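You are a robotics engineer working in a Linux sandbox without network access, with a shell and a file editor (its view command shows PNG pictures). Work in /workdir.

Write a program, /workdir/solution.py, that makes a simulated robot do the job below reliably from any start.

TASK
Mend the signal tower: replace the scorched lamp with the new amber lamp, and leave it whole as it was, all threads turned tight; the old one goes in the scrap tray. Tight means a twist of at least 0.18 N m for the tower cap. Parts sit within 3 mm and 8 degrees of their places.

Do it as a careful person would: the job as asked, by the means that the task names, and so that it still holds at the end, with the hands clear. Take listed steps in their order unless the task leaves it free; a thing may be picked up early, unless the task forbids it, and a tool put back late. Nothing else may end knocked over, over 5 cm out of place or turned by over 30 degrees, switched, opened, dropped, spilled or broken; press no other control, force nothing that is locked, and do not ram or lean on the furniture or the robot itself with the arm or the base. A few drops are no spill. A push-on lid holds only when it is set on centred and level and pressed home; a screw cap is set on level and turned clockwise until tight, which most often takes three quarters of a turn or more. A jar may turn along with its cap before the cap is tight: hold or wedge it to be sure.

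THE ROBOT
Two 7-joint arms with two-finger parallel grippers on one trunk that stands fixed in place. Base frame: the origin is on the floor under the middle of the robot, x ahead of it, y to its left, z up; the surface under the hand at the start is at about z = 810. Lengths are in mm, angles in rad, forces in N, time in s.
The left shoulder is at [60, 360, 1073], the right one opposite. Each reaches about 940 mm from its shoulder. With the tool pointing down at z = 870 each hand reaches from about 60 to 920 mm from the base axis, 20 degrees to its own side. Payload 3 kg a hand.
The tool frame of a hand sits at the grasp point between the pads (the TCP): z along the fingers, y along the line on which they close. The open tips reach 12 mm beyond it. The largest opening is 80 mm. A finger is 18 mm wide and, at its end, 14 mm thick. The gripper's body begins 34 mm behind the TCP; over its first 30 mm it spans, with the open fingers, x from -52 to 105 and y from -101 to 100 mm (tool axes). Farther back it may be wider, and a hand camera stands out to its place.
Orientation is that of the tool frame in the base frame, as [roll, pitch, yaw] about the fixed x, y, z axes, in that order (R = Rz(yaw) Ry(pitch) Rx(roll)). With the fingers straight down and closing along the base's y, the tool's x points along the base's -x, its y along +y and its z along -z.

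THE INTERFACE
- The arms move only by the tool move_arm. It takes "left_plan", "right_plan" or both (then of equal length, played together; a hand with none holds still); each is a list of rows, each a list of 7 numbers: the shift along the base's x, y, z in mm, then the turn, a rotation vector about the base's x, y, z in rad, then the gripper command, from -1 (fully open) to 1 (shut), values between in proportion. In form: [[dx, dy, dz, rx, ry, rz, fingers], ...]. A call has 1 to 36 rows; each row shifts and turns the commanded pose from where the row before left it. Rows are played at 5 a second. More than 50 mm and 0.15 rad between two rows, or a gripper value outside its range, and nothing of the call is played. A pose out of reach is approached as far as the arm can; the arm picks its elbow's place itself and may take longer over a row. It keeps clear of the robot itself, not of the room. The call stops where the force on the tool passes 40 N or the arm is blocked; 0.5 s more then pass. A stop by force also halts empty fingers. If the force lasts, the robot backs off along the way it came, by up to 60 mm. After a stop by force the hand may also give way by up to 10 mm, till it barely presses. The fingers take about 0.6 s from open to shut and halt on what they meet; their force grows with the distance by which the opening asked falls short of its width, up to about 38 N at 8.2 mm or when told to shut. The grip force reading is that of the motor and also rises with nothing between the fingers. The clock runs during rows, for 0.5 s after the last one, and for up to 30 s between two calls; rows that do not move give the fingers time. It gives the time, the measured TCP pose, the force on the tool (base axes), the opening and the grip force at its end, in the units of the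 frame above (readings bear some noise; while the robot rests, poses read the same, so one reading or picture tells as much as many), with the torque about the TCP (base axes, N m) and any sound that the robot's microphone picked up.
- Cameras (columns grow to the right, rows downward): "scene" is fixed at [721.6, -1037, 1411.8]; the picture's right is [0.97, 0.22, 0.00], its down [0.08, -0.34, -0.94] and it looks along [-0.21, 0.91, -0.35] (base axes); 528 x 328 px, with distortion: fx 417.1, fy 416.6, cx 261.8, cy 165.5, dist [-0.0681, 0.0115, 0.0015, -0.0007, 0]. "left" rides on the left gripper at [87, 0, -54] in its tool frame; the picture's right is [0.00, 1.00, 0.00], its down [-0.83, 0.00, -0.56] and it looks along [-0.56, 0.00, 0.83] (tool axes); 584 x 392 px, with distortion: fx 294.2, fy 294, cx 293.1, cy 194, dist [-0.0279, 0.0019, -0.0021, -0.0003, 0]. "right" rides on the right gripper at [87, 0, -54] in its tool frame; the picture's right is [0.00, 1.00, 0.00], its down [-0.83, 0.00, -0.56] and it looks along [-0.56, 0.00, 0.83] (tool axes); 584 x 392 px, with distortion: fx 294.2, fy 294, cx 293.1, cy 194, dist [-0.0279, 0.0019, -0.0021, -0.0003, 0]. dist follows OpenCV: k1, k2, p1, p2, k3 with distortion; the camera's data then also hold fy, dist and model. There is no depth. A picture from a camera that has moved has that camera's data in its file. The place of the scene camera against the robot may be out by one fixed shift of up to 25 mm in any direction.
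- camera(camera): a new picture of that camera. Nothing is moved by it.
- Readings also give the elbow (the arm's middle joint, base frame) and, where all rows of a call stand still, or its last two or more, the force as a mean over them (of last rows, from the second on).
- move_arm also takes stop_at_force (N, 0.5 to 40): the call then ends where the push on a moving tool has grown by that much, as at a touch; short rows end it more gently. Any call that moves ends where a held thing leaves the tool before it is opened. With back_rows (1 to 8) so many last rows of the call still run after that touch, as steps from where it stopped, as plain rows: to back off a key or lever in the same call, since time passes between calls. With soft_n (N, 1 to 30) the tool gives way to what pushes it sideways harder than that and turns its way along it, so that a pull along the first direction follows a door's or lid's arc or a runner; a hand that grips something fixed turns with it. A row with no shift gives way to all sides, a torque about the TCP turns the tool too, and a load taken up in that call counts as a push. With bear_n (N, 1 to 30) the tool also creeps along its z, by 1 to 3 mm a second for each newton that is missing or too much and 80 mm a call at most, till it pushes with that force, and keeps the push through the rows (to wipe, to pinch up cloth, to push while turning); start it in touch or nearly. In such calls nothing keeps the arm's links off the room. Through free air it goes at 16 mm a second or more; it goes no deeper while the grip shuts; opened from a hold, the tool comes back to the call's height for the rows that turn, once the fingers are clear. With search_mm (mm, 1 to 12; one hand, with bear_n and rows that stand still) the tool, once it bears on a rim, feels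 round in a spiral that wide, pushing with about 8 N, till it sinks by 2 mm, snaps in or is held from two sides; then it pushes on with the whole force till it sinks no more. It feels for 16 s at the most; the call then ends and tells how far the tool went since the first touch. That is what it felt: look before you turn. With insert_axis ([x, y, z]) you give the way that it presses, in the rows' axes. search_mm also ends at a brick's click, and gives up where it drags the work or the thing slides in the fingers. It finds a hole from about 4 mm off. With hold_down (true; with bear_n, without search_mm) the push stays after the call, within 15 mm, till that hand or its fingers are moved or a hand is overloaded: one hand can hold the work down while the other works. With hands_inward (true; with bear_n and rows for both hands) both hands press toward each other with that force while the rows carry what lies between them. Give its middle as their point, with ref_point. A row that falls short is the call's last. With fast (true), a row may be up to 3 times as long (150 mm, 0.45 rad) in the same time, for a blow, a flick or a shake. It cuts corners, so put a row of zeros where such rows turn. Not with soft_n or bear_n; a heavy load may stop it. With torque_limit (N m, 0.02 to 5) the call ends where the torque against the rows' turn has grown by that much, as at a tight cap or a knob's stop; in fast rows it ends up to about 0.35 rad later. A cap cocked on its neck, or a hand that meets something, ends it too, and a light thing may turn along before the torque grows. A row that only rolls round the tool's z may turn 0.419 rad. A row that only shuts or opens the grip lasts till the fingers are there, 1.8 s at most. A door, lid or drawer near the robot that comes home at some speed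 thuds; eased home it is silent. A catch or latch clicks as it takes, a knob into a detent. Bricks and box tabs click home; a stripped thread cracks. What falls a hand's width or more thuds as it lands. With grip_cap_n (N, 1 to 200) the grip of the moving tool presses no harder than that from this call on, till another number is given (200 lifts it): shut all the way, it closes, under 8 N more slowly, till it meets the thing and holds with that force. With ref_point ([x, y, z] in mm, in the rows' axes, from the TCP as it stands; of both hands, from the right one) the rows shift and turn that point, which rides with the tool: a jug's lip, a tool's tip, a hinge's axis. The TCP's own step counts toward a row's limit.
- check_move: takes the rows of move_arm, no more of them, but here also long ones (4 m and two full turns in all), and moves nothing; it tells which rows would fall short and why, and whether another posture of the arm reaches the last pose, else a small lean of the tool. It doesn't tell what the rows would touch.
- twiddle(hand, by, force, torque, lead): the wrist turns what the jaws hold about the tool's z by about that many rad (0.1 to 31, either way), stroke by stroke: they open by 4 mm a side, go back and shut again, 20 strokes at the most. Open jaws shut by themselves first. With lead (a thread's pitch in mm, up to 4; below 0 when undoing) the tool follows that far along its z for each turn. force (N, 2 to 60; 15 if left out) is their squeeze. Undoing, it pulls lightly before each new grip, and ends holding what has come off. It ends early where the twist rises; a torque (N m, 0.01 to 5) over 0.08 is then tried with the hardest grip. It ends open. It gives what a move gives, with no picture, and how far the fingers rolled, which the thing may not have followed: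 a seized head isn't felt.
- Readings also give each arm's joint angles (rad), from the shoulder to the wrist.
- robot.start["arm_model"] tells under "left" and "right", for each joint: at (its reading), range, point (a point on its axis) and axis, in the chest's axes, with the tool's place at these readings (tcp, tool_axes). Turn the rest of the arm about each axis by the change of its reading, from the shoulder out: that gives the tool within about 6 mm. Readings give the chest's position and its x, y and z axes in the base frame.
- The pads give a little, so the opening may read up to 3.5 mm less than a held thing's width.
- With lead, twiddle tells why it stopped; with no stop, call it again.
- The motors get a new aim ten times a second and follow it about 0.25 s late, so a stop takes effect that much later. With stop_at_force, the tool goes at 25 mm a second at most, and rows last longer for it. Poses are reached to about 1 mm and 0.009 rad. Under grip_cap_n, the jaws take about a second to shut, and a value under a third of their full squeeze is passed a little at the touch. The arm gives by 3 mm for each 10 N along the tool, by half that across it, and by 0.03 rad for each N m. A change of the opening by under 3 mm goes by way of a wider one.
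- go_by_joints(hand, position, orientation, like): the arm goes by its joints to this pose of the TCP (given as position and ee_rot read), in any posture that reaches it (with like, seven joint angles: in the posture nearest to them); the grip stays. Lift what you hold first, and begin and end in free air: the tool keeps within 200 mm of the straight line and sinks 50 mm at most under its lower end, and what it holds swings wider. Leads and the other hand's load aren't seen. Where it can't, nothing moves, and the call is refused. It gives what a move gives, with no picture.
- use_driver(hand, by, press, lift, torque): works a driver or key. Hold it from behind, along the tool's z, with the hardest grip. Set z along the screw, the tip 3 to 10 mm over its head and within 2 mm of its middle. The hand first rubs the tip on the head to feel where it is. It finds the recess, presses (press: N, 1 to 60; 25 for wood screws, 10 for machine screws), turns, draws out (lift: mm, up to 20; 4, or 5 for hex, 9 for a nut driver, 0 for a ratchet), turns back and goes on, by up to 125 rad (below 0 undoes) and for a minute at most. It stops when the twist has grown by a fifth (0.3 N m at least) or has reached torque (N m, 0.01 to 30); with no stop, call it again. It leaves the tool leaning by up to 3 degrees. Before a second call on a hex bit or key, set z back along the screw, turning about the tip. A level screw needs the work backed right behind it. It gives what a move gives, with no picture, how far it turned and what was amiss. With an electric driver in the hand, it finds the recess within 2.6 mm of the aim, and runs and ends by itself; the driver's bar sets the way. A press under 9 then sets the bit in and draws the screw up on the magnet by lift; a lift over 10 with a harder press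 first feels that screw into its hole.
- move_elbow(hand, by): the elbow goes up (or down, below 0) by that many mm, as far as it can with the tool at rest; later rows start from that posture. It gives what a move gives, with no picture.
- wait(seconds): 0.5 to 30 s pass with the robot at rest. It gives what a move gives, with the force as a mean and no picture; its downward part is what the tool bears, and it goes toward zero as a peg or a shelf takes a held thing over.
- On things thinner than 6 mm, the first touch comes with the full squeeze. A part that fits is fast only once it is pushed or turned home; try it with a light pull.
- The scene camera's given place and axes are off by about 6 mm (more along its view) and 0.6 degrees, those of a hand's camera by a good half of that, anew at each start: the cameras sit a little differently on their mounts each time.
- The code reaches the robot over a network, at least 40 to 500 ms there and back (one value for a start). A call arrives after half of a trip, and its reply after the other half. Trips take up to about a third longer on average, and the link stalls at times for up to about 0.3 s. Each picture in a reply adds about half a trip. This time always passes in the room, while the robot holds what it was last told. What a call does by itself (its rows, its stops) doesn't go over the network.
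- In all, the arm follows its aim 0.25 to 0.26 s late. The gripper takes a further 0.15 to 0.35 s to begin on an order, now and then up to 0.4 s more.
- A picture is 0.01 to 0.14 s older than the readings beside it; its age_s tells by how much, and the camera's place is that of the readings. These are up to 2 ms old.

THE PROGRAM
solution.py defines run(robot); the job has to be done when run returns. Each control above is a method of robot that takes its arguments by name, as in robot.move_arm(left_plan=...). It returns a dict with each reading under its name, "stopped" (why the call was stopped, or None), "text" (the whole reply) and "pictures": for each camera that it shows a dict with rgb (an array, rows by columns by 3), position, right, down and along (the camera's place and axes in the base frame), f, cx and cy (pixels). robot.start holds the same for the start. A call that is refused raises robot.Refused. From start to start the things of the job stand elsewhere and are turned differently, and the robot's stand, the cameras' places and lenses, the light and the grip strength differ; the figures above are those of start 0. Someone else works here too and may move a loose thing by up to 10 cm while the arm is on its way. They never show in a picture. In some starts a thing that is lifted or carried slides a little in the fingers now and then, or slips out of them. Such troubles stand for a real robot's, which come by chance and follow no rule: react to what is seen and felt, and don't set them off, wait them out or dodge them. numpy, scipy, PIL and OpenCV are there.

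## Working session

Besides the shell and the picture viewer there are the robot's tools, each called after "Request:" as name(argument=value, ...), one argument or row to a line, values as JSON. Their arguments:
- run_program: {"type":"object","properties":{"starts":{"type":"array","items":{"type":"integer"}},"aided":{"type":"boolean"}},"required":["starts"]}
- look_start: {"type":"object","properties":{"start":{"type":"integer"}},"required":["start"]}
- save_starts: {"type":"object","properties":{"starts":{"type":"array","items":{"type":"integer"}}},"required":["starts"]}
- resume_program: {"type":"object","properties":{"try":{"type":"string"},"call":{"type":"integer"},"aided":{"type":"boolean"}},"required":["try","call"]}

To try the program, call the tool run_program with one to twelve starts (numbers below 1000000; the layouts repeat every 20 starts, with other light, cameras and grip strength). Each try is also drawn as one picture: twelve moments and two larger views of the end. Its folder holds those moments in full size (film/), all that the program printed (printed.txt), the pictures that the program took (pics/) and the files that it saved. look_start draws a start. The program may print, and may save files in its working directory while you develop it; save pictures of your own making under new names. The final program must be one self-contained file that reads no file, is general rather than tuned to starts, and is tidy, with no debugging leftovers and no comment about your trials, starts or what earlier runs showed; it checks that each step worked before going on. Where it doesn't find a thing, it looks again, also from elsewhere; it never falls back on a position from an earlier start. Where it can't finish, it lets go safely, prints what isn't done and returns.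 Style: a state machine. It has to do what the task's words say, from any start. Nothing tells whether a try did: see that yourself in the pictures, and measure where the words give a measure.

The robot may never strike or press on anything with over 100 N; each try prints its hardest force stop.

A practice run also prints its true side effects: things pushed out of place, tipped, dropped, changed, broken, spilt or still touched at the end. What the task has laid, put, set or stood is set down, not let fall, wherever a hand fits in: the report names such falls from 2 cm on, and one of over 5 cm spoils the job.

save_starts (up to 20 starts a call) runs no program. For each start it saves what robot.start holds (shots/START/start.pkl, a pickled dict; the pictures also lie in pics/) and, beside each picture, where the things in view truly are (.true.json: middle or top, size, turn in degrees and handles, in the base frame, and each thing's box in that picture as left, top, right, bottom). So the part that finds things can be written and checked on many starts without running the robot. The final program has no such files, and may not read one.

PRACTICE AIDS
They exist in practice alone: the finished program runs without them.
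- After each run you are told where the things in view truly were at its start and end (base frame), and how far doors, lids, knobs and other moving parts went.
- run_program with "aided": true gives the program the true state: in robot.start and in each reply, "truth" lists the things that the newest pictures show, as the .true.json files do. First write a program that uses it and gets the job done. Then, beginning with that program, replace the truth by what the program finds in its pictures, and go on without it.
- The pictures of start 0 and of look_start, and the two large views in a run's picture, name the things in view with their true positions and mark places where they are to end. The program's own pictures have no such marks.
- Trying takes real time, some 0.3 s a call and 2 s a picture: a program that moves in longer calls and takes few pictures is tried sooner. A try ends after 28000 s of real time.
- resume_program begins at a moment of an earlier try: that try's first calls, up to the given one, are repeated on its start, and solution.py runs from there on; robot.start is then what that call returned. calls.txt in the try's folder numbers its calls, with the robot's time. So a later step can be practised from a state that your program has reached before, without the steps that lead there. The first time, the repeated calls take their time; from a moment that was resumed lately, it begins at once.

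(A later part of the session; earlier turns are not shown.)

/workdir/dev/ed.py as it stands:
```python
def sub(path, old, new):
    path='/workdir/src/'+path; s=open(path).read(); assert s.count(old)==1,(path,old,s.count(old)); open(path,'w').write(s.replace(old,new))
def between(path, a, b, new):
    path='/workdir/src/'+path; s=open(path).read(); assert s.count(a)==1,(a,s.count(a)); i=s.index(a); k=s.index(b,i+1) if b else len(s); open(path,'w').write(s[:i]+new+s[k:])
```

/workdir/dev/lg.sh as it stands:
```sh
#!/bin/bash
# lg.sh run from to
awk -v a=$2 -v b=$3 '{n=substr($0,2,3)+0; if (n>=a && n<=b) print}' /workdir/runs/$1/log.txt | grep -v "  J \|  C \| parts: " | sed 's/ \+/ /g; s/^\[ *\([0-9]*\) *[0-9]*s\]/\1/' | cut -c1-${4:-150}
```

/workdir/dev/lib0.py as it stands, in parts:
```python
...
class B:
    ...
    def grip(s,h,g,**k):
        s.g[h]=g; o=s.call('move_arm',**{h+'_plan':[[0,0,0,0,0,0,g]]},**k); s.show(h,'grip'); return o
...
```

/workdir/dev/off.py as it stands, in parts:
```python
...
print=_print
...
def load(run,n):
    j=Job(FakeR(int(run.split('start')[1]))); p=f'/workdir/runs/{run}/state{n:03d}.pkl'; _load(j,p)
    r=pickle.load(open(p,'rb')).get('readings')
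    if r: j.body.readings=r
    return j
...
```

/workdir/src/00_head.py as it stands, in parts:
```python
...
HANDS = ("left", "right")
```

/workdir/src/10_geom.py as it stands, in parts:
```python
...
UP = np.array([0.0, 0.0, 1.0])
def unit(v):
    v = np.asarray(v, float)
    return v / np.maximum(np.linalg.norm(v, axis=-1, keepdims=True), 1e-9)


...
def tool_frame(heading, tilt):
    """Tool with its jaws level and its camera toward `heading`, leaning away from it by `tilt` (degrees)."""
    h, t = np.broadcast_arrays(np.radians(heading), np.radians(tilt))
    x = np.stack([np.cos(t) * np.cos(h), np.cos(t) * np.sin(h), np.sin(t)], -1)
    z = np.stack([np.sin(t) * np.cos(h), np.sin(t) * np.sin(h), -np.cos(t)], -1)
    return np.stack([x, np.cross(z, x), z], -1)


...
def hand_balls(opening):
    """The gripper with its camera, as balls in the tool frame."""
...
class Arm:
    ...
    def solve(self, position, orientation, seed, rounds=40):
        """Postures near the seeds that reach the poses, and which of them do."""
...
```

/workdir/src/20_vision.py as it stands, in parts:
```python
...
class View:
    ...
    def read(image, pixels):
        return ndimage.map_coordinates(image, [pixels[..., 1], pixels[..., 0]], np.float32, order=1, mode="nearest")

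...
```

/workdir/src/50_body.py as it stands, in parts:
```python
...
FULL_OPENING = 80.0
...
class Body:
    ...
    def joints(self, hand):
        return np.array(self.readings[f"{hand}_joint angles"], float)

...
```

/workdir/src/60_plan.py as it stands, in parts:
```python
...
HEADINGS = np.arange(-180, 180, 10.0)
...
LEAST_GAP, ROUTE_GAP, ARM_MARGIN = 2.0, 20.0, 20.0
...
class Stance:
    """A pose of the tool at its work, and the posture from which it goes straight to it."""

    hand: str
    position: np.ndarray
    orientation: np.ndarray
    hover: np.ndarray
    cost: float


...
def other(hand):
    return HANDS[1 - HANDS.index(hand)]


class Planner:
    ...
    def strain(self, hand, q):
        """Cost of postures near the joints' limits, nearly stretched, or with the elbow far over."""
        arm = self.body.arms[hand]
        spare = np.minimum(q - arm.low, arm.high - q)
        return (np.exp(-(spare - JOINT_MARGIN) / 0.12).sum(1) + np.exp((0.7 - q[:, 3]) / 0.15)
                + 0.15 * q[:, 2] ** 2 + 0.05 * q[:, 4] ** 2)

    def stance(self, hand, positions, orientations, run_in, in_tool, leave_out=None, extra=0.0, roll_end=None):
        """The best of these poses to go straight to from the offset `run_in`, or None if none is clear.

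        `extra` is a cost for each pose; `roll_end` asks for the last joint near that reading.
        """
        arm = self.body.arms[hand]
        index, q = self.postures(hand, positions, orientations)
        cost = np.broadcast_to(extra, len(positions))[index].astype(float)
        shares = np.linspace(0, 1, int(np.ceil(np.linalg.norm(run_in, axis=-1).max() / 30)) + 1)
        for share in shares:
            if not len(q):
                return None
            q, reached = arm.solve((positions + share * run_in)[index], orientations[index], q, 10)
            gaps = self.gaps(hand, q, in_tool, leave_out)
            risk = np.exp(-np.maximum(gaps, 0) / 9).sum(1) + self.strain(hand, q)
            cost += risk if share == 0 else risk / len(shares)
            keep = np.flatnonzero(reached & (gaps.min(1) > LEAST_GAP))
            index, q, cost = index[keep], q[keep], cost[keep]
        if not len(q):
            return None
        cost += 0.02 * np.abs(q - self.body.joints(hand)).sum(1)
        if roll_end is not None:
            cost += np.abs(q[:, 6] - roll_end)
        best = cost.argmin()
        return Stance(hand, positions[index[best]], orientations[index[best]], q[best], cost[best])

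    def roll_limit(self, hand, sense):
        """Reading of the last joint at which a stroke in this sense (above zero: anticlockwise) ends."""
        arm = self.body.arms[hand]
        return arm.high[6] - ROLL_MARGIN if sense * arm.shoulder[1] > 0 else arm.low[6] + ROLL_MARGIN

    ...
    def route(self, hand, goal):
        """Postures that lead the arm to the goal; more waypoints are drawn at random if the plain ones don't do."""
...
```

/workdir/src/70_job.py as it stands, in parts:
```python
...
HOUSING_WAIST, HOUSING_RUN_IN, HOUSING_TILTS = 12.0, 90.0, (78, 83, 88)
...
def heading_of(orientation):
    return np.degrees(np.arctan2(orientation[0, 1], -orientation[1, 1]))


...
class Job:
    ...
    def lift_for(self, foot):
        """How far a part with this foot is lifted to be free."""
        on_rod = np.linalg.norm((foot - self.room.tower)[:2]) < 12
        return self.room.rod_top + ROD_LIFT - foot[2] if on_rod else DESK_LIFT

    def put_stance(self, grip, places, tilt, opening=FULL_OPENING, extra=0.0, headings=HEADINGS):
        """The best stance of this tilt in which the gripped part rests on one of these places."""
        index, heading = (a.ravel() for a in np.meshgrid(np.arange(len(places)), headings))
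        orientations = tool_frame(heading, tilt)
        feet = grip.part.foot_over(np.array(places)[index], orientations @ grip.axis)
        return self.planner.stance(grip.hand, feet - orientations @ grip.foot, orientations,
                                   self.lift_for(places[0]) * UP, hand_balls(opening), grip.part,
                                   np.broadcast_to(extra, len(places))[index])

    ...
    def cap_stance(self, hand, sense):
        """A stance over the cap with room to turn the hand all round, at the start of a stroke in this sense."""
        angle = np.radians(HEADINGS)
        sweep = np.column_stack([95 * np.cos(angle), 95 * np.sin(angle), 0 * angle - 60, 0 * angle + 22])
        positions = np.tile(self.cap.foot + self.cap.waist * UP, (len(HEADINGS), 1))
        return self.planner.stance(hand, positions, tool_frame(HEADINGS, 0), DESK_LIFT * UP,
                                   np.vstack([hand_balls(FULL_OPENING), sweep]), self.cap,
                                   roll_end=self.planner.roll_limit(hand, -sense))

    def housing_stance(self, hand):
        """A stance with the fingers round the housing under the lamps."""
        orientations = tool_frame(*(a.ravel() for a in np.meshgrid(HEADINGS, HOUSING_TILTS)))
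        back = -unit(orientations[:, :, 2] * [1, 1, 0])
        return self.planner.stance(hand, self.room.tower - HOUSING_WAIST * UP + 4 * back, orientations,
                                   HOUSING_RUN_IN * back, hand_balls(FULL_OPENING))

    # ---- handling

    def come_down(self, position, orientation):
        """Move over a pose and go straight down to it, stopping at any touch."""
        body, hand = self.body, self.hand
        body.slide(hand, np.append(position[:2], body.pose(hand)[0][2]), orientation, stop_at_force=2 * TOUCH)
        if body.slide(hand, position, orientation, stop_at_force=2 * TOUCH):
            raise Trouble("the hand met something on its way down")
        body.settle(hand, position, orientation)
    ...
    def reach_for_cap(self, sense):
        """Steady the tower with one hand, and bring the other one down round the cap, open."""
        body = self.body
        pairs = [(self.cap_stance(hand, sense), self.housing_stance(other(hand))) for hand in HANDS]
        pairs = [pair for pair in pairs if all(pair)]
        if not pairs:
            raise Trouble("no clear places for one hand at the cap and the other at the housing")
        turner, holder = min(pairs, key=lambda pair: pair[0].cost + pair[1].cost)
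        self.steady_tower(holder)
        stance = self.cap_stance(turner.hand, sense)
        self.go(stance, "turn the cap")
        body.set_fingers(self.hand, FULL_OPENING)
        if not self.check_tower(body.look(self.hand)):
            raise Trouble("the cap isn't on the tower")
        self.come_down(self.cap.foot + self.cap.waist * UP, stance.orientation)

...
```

View /workdir/runs/026_start35/film.png

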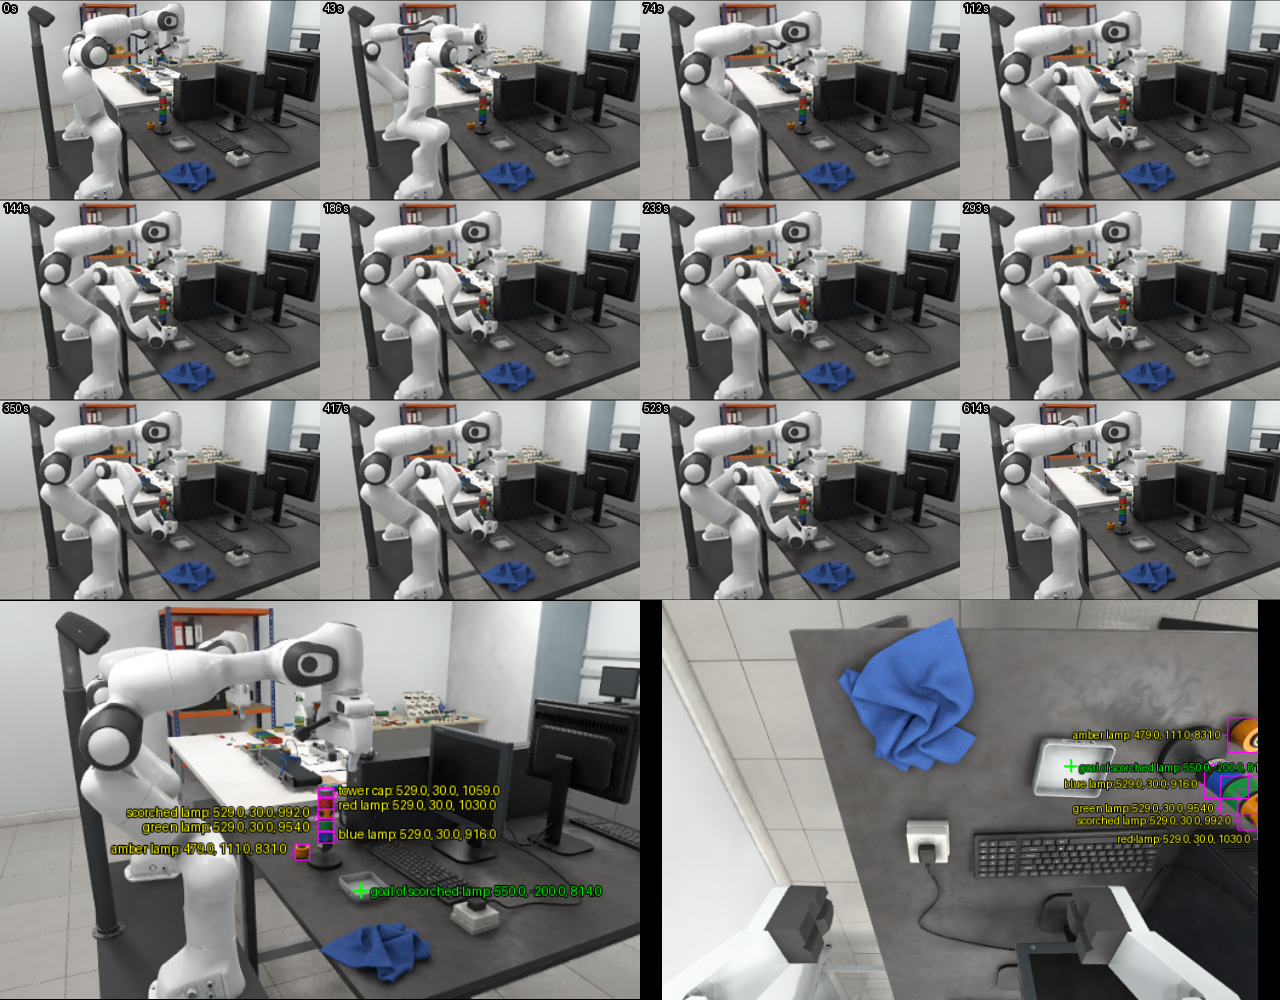

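```bash
cd /workdir; python3 - <<'E'
exec(open('/workdir/dev/ed.py').read())
sub('60_plan.py','''    """A pose of the tool at its work, and the posture from which it goes straight to it."""
''','''    """A pose of the tool at its work, the arm's posture there, and the one from which it goes straight to it."""
''')
sub('60_plan.py','''    hover: np.ndarray
''','''    posture: np.ndarray
    hover: np.ndarray
''')
between('60_plan.py','    def stance(','    def roll_limit(','''    def stance(self, hand, positions, orientations, run_in, in_tool, extra=0.0, roll_end=None, **scene):
        """The best of these poses to go straight to from the offset `run_in`, or None if none is clear.

        `extra` is a cost for each pose; `roll_end` asks for the last joint near that reading; `scene` is for `gaps`.
        """
        arm = self.body.arms[hand]
        index, postures = self.postures(hand, positions, orientations)
        q, cost = postures, np.broadcast_to(extra, len(positions))[index].astype(float)
        shares = np.linspace(0, 1, int(np.ceil(np.linalg.norm(run_in, axis=-1).max() / 30)) + 1)
        for share in shares:
            if not len(q):
                return None
            q, reached = arm.solve((positions + share * run_in)[index], orientations[index], q, 10)
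            gaps = self.gaps(hand, q, in_tool, **scene)
            risk = np.exp(-np.maximum(gaps, 0) / 9).sum(1) + self.strain(hand, q)
            cost += risk if share == 0 else risk / len(shares)
            keep = np.flatnonzero(reached & (gaps.min(1) > LEAST_GAP))
            index, postures, q, cost = index[keep], postures[keep], q[keep], cost[keep]
        if not len(q):
            return None
        cost += 0.02 * np.abs(q - self.body.joints(hand)).sum(1)
        if roll_end is not None:
            cost += np.abs(q[:, 6] - roll_end)
        best = cost.argmin()
        return Stance(hand, positions[index[best]], orientations[index[best]], postures[best], q[best], cost[best])

''')
sub('70_job.py','''                                   self.lift_for(places[0]) * UP, hand_balls(opening), grip.part,
                                   np.broadcast_to(extra, len(places))[index])''','''                                   self.lift_for(places[0]) * UP, hand_balls(opening),
                                   np.broadcast_to(extra, len(places))[index], leave_out=grip.part)''')
sub('70_job.py','''                                   np.vstack([hand_balls(FULL_OPENING), sweep]), self.cap,
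''','''                                   np.vstack([hand_balls(FULL_OPENING), sweep]), leave_out=self.cap,
''')
between('70_job.py','    def housing_stance(','    # ---- handling','''    def housing_stance(self, turner):
        """A stance with the fingers round the housing under the lamps, clear of the arm that turns the cap."""
        orientations = tool_frame(*(a.ravel() for a in np.meshgrid(HEADINGS, HOUSING_TILTS)))
        back = -unit(orientations[:, :, 2] * [1, 1, 0])
        return self.planner.stance(other(turner.hand), self.room.tower - HOUSING_WAIST * UP + 4 * back, orientations,
                                   HOUSING_RUN_IN * back, hand_balls(FULL_OPENING), other_at=turner.posture)

''')
sub('70_job.py','''        pairs = [(self.cap_stance(hand, sense), self.housing_stance(other(hand))) for hand in HANDS]
        pairs = [pair for pair in pairs if all(pair)]
''','''        turners = filter(None, (self.cap_stance(hand, sense) for hand in HANDS))
        pairs = list(filter(all, ((turner, self.housing_stance(turner)) for turner in turners)))
''')
E
grep -n "\.stance(" src/*.py | cut -c1-140
cat > /tmp/t11.py <<'E'
exec(open('/workdir/dev/off.py').read())
np.set_printoptions(precision=2)
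done=set()
for run in [r.split('/')[-1] for r in sorted(glob.glob('/workdir/runs/02[026]_*'))[::-1]]:
    L=int(run.split('start')[1])%20
    if L in done or L%2!=int(sys.argv[1]): continue
    done.add(L); out=[]
    for sense in (1,-1):
        j=load(run,int(sorted(glob.glob(f'/workdir/runs/{run}/state*.pkl'))[0][-7:-4])); pl=j.planner
        if sense<0: j.new.foot=None
        turners=filter(None,(j.cap_stance(h,sense) for h in HANDS))
        pairs=list(filter(all,((t,j.housing_stance(t)) for t in turners)))
        t,h=min(pairs,key=lambda p:p[0].cost+p[1].cost)
        R=j.body.readings=dict(j.body.readings)
        for x in HANDS: R[x+'_joint angles']=pl.rest[x]
        t0=time.time()
        try: n1=len(pl.route(h.hand,h.hover))
        except NoWay: n1='NOWAY'
        R[h.hand+'_joint angles']=h.posture; j.body.steadying=h.hand
        c=j.cap_stance(t.hand,sense)
        try: n2=len(pl.route(t.hand,c.hover))
        except NoWay: n2='NOWAY'
        out.append(f"{len(pairs)} {t.hand[0]} cap {c.cost:.2f} gap {pl.gaps(t.hand,c.posture[None],hand_balls(80),j.cap)[0,-1]:.0f} hous {h.cost:.2f} h{heading_of(h.orientation):.0f} r{n1},{n2} {time.time()-t0:.0f}s")
    print(L,j.room.tower[:2].round(),' | '.join(out),flush=True)
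E
timeout 570 python3 -u /tmp/t11.py 0 > /tmp/o0 2>&1 & timeout 570 python3 -u /tmp/t11.py 1 > /tmp/o1 2>&1; wait; cat /tmp/o0 /tmp/o1
```

```text
src/60_plan.py:123:        return self.stance(hand, eyes - orientations @ self.body.eye_in_tool, orientations, 0 * UP,
src/70_job.py:175:        return self.planner.stance(grip.hand, feet - orientations @ grip.foot, orientations,
src/70_job.py:230:        return self.planner.stance(hand, positions, tool_frame(HEADINGS, 0), DESK_LIFT * UP,
src/70_job.py:238:        return self.planner.stance(other(turner.hand), self.room.tower - HOUSING_WAIST * UP + 4 * back, orientations,
8 [630. -20.] 2 l cap 0.48 gap 23 hous 1.75 h-40 r3,2 1s | 2 r cap 0.43 gap 24 hous 1.72 h30 r3,2 1s
6 [730.  29.] 1 l cap 0.79 gap 23 hous 1.82 h-30 r3,2 1s | 1 l cap 0.86 gap 14 hous 2.18 h70 r2,2 1s
4 [680. -20.] 2 l cap 0.53 gap 23 hous 1.90 h-20 r3,2 1s | 2 r cap 0.47 gap 24 hous 1.74 h30 r3,2 1s
2 [730.  30.] 1 l cap 0.91 gap 15 hous 1.97 h-20 r3,2 1s | 1 l cap 0.87 gap 14 hous 2.18 h70 r3,2 1s
0 [580.  80.] 2 l cap 0.44 gap 24 hous 1.77 h-30 r3,2 1s | 2 r cap 0.61 gap 13 hous 1.82 h60 r3,2 1s
18 [630. -20.] 2 l cap 0.61 gap 14 hous 2.07 h-20 r3,2 1s | 2 r cap 0.43 gap 24 hous 1.73 h30 r3,2 1s
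16 [680.  80.] 2 l cap 0.62 gap 15 hous 1.99 h-30 r3,2 1s | 2 l cap 0.89 gap 6 hous 2.24 h-30 r3,2 1s
14 [580. 130.] 2 l cap 0.45 gap 23 hous 1.91 h-30 r3,2 1s | 2 r cap 0.60 gap 18 hous 1.99 h-100 r2,2 1s
12 [680.  30.] 2 l cap 0.49 gap 23 hous 1.77 h-40 r3,2 1s | 2 r cap 0.56 gap 24 hous 1.75 h30 r3,2 1s
10 [630. -70.] 2 l cap 0.55 gap 23 hous 1.83 h-30 r3,2 1s | 2 r cap 0.48 gap 24 hous 1.72 h30 r3,2 0s
17 [630.  80.] 2 l cap 0.63 gap 14 hous 2.05 h-10 r3,2 1s | 2 r cap 0.68 gap 14 hous 1.76 h50 r3,2 1s
13 [580. 129.] 2 l cap 0.45 gap 23 hous 1.84 h-30 r3,2 1s | 2 r cap 0.60 gap 18 hous 2.00 h-100 r2,2 1s
7 [630.  80.] 2 l cap 0.48 gap 24 hous 1.84 h-20 r3,2 1s | 2 r cap 0.68 gap 14 hous 1.80 h50 r3,2 1s
5 [630.  80.] 2 l cap 0.48 gap 24 hous 1.77 h-30 r3,2 1s | 2 r cap 0.68 gap 14 hous 1.80 h50 r3,2 1s
3 [630. 131.] 2 l cap 0.57 gap 14 hous 2.03 h-30 r3,2 1s | 2 l cap 0.83 gap 7 hous 2.25 h-30 r3,2 1s
1 [730.  30.] 1 l cap 0.80 gap 23 hous 1.84 h-30 r3,2 1s | 1 l cap 0.88 gap 14 hous 2.17 h70 r2,2 1s
15 [530.  30.] 2 l cap 0.47 gap 23 hous 2.06 h-20 r3,2 1s | 2 r cap 0.61 gap 13 hous 1.89 h20 r3,2 1s
11 [630. -20.] 2 l cap 0.62 gap 14 hous 1.97 h-40 r3,2 1s | 2 r cap 0.43 gap 24 hous 1.72 h30 r3,2 1s
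9 [630. -20.] 2 l cap 0.48 gap 23 hous 1.74 h-40 r3,2 1s | 2 r cap 0.43 gap 24 hous 1.72 h30 r3,2 1s
19 [680. -70.] 2 r cap 0.81 gap 8 hous 2.19 h10 r3,2 1s | 2 r cap 0.49 gap 23 hous 1.75 h30 r3,2 1s
```

```bash
cd /workdir; dev/lg.sh 026_start41 158 200 200; echo; dev/lg.sh 026_start46 172 190 200
```

```text
161 tower [730.4 31.6 895.4] [ 1.4 0.6 -0.1] standing:0.90 standing:0.37
161 go set the new lamp on left h-100 t46 cost 0.52
164 grip [-19.4 -0. 18.2] tilt 45.7 err [0.3 0.9 0.9] tilt 0.2/0 held:0.88
165 M l 1 [ 0.2 -0.3 -17.5] r0.00 -> [729.8, 30.1, 1095.8] F [-1.1, 0.1, 0.1] Mz 0.0 w 49.3 stop_a=6.0 
166 M l 1 [ 0.6 1. -0.3] r0.01 -> [730.2, 31.7, 1095.9] F [0.1, 0.2, -1.6] Mz 0.01 w 49.3 
167 M l 35 [ 0. 0. -102.8] r0.00 -> [730.5, 31.7, 1083.8] F [1.2, 0.5, -0.9] Mz -0.02 w 49.3 stop_a=3.0 soft_n=1 in row 6 (left hand): the force on the tool changed by as much as was asked; the comman
167 gap 85.7
168 M l 2 [0. 0. 0.] r0.00 -> [730.2, 31.7, 1015.7] F [-4.0, 0.2, -1.3] Mz 0.02 w 49.3 bear_n=4 search=6 insert=[0, 0, -1] 
169 M l 8 [ 0. 0. -22.6] r0.00 -> [730.3, 31.7, 1013.0] F [-0.8, 0.4, -0.3] Mz 0.01 w 49.3 stop_a=3.0 soft_n=1 in row 3 (left hand): the force on the tool changed by as much as was asked; the commande
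169 gap 14.9
169 !! THREAD: the new lamp doesn't go down the rod
169 RECOVER 
170 M l 14 [ 0. 0. 110.9] r0.00 -> [730.1, 31.5, 1123.9] F [-0.4, -0.1, -0.1] Mz 0.01 w 49.3 soft_n=2 stop_a=9.0 
170 go look from left h-80 t46 cost 0.97
174 tower [730.1 31.4 895.4] [ 0.1 0.4 -0.1] standing:0.92 standing:0.39
174 THREAD 
174 go look from left h-80 t46 cost 0.98
177 tower [730.3 31.7 895.4] [ 0.3 0.7 -0.1] standing:0.90 standing:0.35
177 go set the new lamp on left h-100 t46 cost 0.53
180 grip [-19.5 -0. 18.4] tilt 45.7 err [0.3 0.8 1.4] tilt 0.2/0 held:0.89
181 M l 1 [ -0. -0.1 -17. ] r0.00 -> [729.4, 31.5, 1095.9] F [0.4, -0.5, -0.2] Mz 0.01 w 49.3 stop_a=6.0 
182 M l 35 [ 0. 0. -102.6] r0.00 -> [729.1, 31.7, 998.8] F [0.5, 0.1, 1.5] Mz 0.0 w 49.3 stop_a=3.0 soft_n=1 in row 35 (left hand): the force on the tool changed by as much as was asked; the commanded
182 gap 0.5
183 M l 1 [0. 0. 0.] r0.00 -> [729.2, 31.7, 998.7] F [0.3, 0.6, 0.6] Mz -0.05 w 79.9 
184 M l 5 [ 0. 0. 114.5] r0.00 -> [729.4, 31.6, 1113.5] F [-0.4, -0.2, -1.0] Mz -0.02 w 79.9 stop_a=6.0 
186 tower [729.8 31.9 895.4] [-0.2 0.9 -0.1] standing:0.98 standing:0.21
186 TAKE red lamp
186 go take the red lamp left h50 t46 cost 0.41
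193 M l 1 [-0.6 -0.2 0. ] r0.00 -> [611.8, -71.8, 897.6] F [0.5, 0.0, -0.1] Mz -0.01 w 79.9 stop_a=6.0 
194 M l 3 [ 0.4 -0.4 -60.2] r0.00 -> [612.5, -72.3, 837.9] F [-0.9, -0.6, -0.1] Mz -0.02 w 79.9 stop_a=6.0 
195 M l 1 [0. 0. 0.] r0.00 -> [612.4, -72.2, 837.4] F [-0.1, -0.1, 0.3] Mz 0.0 w 48.9 
196 M l 3 [ 0. 0. 60.] r0.00 -> [612.1, -72.7, 897.8] F [0.1, 0.3, -1.2] Mz -0.02 w 48.9 stop_a=6.0 
196 THREAD 
196 go look from left h40 t46 cost 0.80
199 tower [729.9 31.6 895.4] [-0.1 0.6 -0.1] standing:0.88 standing:0.45
199 go set the red lamp on left h40 t46 cost 0.35

174 tower [728.3 29.1 894.6] [-0.7 -0.9 -0.9] standing:0.88 standing:0.32
174 go set the new lamp on left h40 t46 cost 0.45
178 grip [-18.1 0. 19.4] tilt 46.0 err [-0.6 -0.4 0.4] tilt 0.1/0 held:0.91
179 M l 1 [ -0.2 1.5 -17.8] r0.00 -> [727.3, 30.5, 1095.2] F [-1.0, 0.8, -0.3] Mz 0.0 w 48.1 stop_a=6.0 
180 M l 1 [-0.1 -2.3 -0.6] r0.00 -> [727.9, 28.2, 1094.1] F [-0.3, 0.3, 0.5] Mz -0.01 w 48.1 
181 M l 34 [ 0. 0. -102.] r0.00 -> [728.2, 28.2, 1082.4] F [-1.0, -0.2, 1.6] Mz 0.01 w 48.1 stop_a=3.0 soft_n=1 in row 6 (left hand): the force on the tool changed by as much as was asked; the command
181 gap 85.3
182 M l 2 [0. 0. 0.] r0.00 -> [727.6, 28.2, 1006.3] F [-0.6, -0.8, -0.4] Mz 0.01 w 48.1 bear_n=4 search=6 insert=[0, 0, -1] 
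183 M l 5 [ 0. 0. -14.2] r0.00 -> [727.7, 28.0, 1003.7] F [0.1, -0.1, -0.5] Mz 0.0 w 48.1 stop_a=3.0 soft_n=1 in row 3 (left hand): the force on the tool changed by as much as was asked; the commanded
183 gap 6.6
183 !! THREAD: the new lamp doesn't go down the rod
183 RECOVER 
184 M l 15 [ 0. 0. 119.4] r0.00 -> [727.8, 28.2, 1123.5] F [0.6, 1.0, -0.8] Mz -0.02 w 48.1 soft_n=2 stop_a=9.0 
184 go look from left h40 t46 cost 0.92
188 tower [728.3 29.1 894.6] [-0.7 -0.9 -0.9] standing:0.89 standing:0.30
188 THREAD 
188 go look from left h40 t46 cost 0.78
```

```bash
cd /workdir; ls; wc -l src/*.py; cat dev/build.sh; cat src/90_dev.py
```

```text
dev
pics
runs
shots
solution.py
src
start0
   35 src/00_head.py
  131 src/10_geom.py
  226 src/20_vision.py
  313 src/30_find.py
  128 src/40_room.py
  155 src/50_body.py
  207 src/60_plan.py
  629 src/70_job.py
  182 src/90_dev.py
 2006 total
#!/bin/bash
cd /workdir
if [ "$1" = final ]; then cat src/[0-8]*.py > solution.py; else cat src/[0-9]*.py $1 > solution.py; fi
python3 -m py_compile solution.py && rm -rf __pycache__


# ---- dev trailer
import os, pickle, time, traceback
np.set_printoptions(precision=1, suppress=True, linewidth=200)
_D = {"n": 0, "truth": {}, "t0": time.time()}


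def _log(*a):
    _print(f"[{_D['n']:3d} {time.time() - _D['t0']:4.0f}s]", *a, *_D.pop("shares", []), file=_D.get("log"), flush=True)


_print = print


def print(*a):
    if _D.get("log"):
        _log("!!", *a)
    _print(f"[{_D['n']}]", *a)


def _true(name):
    name = {"cap": "tower cap", "new lamp": "amber lamp"}.get(name, name)
    return _D["truth"].get(name)


def _grab(reply):
    for t in reply.get("truth") or []:
        if "centre" in t:
            _D["truth"][t["name"]] = t


class _Robot:
    def __init__(self, robot):
        self._r, self.start, self.Refused = robot, robot.start, robot.Refused
        _grab(robot.start)

    def __getattr__(self, name):
        def call(**k):
            reply = getattr(self._r, name)(**k)
            _D["n"] += 1
            _grab(reply)
            if _D.get("record"):
                with open("replies.pkl", "ab") as f:
                    pickle.dump((name, k, dict(reply, pictures={c: {a: b for a, b in p.items() if a != "rgb"} for c, p in (reply.get("pictures") or {}).items()})), f)
            h = k.get("hand") or ("left" if "left_plan" in k else "right" if "right_plan" in k else None)
            if name == "go_by_joints":
                d = np.abs(np.array(reply[h + "_joint angles"]) - k["like"]).max()
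                _log("  J", h, np.array(k["position"]), "dq %.2f" % d, np.round(reply[h + "_joint angles"], 2).tolist(), reply["stopped"] or "")
            elif name == "move_arm":
                rows = np.array(k[h + "_plan"])
                o = {a: b for a, b in k.items() if "plan" not in a}
                _log("  M", h[0], len(rows), rows[:, :3].sum(0), "r%.2f" % np.linalg.norm(rows[:, 3:6].sum(0)), "->", reply[h + "_position"], "F", reply[h + "_contact_force"],
                     "Mz", reply[h + "_moment"][2], "w", reply[h + "_width"], " ".join(f"{a[:6]}={b}" for a, b in o.items()), (reply["stopped"] or "")[8:110])
            elif name == "camera":
                _log("  C", k["camera"])
            return reply
        return call


def _wrap(name, after=None, before=False):
    f = getattr(Job, name)

    def g(self, *a, **k):
        if before:
            _log(name.upper(), getattr(self.subject, "name", "") if name == "take" else "")
        r = f(self, *a, **k)
        if after:
            after(self, r)
        return r
    setattr(Job, name, g)


def _err(name, middle, axis):
    t = _true(name)
    return "" if t is None else f"err {middle - t['centre']} tilt {np.degrees(np.arccos(np.clip(axis[2], -1, 1))):.1f}/{t['tilt']}"


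def _parts(job, r=None):
    _log("   parts:", "; ".join(f"{p.name} " + ("?" if p.foot is None else f"{p.foot} {_err(p.name, p.middle, p.axis)}") for p in job.room.parts if not job.room.on_rod(p)),
         "tray", job.room.tray and job.room.tray[0])


def _tower(job, r=None):
    t = _true("blue lamp")
    _log("   tower", job.room.tower, t and job.room.tower + [0, 0, 21.5] - t["centre"])


def _grip(job, r=None):
    g = job.body.grip
    p, R = job.body.pose(g.hand)
    _log("   grip", g.foot, "tilt %.1f" % g.tilt, _err(g.part.name, p + R @ (g.foot + g.part.height / 2 * g.axis), R @ g.axis))


def _survey(job, r):
    _tower(job)
    _log("   mounts", {h: (m * [1, 1, 1, 1000, 1000, 1000]).round(1).tolist() for h, m in job.body.mounts.items() if h != "scene"}, [p.name for p in job.goal])
    if _D.get("record"): cv2.imwrite("map.png", (job.room.bare * 85 + (job.room.to_unknown > 0) * 85 + (job.room.to_clutter > 0) * 85).astype(np.uint8)[::-1, ::-1])


def _dump(job, r=None):
    state = dict(room=job.room.__dict__, mounts=job.body.mounts, grip=job.body.grip and job.body.grip.__dict__, hand=job.hand, tight=job.tight,
                 readings={k: v for k, v in job.body.readings.items() if k.startswith(("left", "right"))}, goal=job.goal, cap=job.cap, new=job.new, old=job.old, openings=job.body.openings)
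    def plain(x):
        if isinstance(x, Part): return ("part", x.name)
        if isinstance(x, dict): return {k: plain(v) for k, v in x.items()}
        if isinstance(x, list): return [plain(v) for v in x]
        return x
    state = plain(state)
    state["parts"] = [p.__dict__ for p in job.room.parts]
    for k in ("to_unknown", "to_edge", "to_clutter"): state["room"][k] = state["room"][k].astype(np.float16)
    state["extra"] = {k: v for k, v in job.__dict__.items() if isinstance(v, (int, float, bool)) }
    if _D.get("record"): pickle.dump(state, open(f"state{_D['n']:03d}.pkl", "wb"))


def _load(job, path):
    state = pickle.load(open(path, "rb"))
    parts = {p["name"]: Part(**{k: v for k, v in p.items() if k in Part.__dataclass_fields__}) for p in state["parts"]}
    def back(x):
        if isinstance(x, tuple) and isinstance(x[0], str): return parts[x[1]]
        if isinstance(x, dict): return {k: back(v) for k, v in x.items()}
        if isinstance(x, list): return [back(v) for v in x]
        return x.astype(float) if isinstance(x, np.ndarray) and x.dtype == np.float16 else x
    state = back(state)
    job.room.__dict__.update(state["room"])
    for h in HANDS: job.body.mounts[h][:] = state["mounts"][h]
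    job.body.openings.update(state["openings"])
    job.body.grip = state["grip"] and Grip(**state["grip"])
    for k in ("hand", "tight", "goal", "cap", "new", "old"): setattr(job, k, state[k])
    job.room.__dict__.setdefault("shunned", [])
    if "low" not in state["room"]: job.room.low = (job.room.to_unknown > 0) & (job.room.to_clutter == 0)
    job.screwed = state["extra"].get("screwed", False)


for _s in State:
    if _s.name not in ("DONE", "DECIDE"):
        _wrap(_s.name.lower(), before=True)
_wrap("decide", _dump)
_wrap("notice", _parts)
_wrap("check_tower", _tower)
_wrap("check_grip", _grip)
_wrap("survey", _survey)
_wrap("lower", lambda job, r: _log("   gap %.1f" % r))
def _spy(name):
    f = globals()[name]
    def g(*a, **k):
        r = f(*a, **k)
        _D.setdefault("shares", []).append(f"{name[4:]}:{r[-1]:.2f}")
        return r
    globals()[name] = g
for _n in ("fit_part", "fit_held", "fit_standing", "cap_gap"):
    _spy(_n)
_go = Job.go
def _go2(self, stance, what):
    if stance:
        _log("  go", what, stance.hand, "h%.0f" % heading_of(stance.orientation), "t%.0f" % np.degrees(np.arctan2(stance.orientation[2, 0], -stance.orientation[2, 2])), "cost %.2f" % stance.cost)
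    _go(self, stance, what)
Job.go = _go2


RESUME = None


def run(robot):
    _D["record"] = True
    _D["log"] = open("log.txt", "w")
    wrapped = _Robot(robot)
    if RESUME:
        wrapped.start = pickle.load(open(f"/workdir/runs/{RESUME[0]}/start.pkl", "rb"))
        _D["n"] = RESUME[1]
    pickle.dump(dict(wrapped.start), open("start.pkl", "wb"))
    job = Job(wrapped)
    if RESUME:
        path = f"/workdir/runs/{RESUME[0]}/state{RESUME[1]:03d}.pkl"
        _load(job, path)
        job.body.readings = pickle.load(open(path, "rb"))["readings"]
        job.find = lambda: State.DECIDE
    try:
        _experiment(job) if "_experiment" in globals() else job.run()
    except Exception:
        print(traceback.format_exc())
    print("END mended", job.mended, "troubles", job.troubles, "t", "real %.0f" % (time.time() - _D["t0"]))
```

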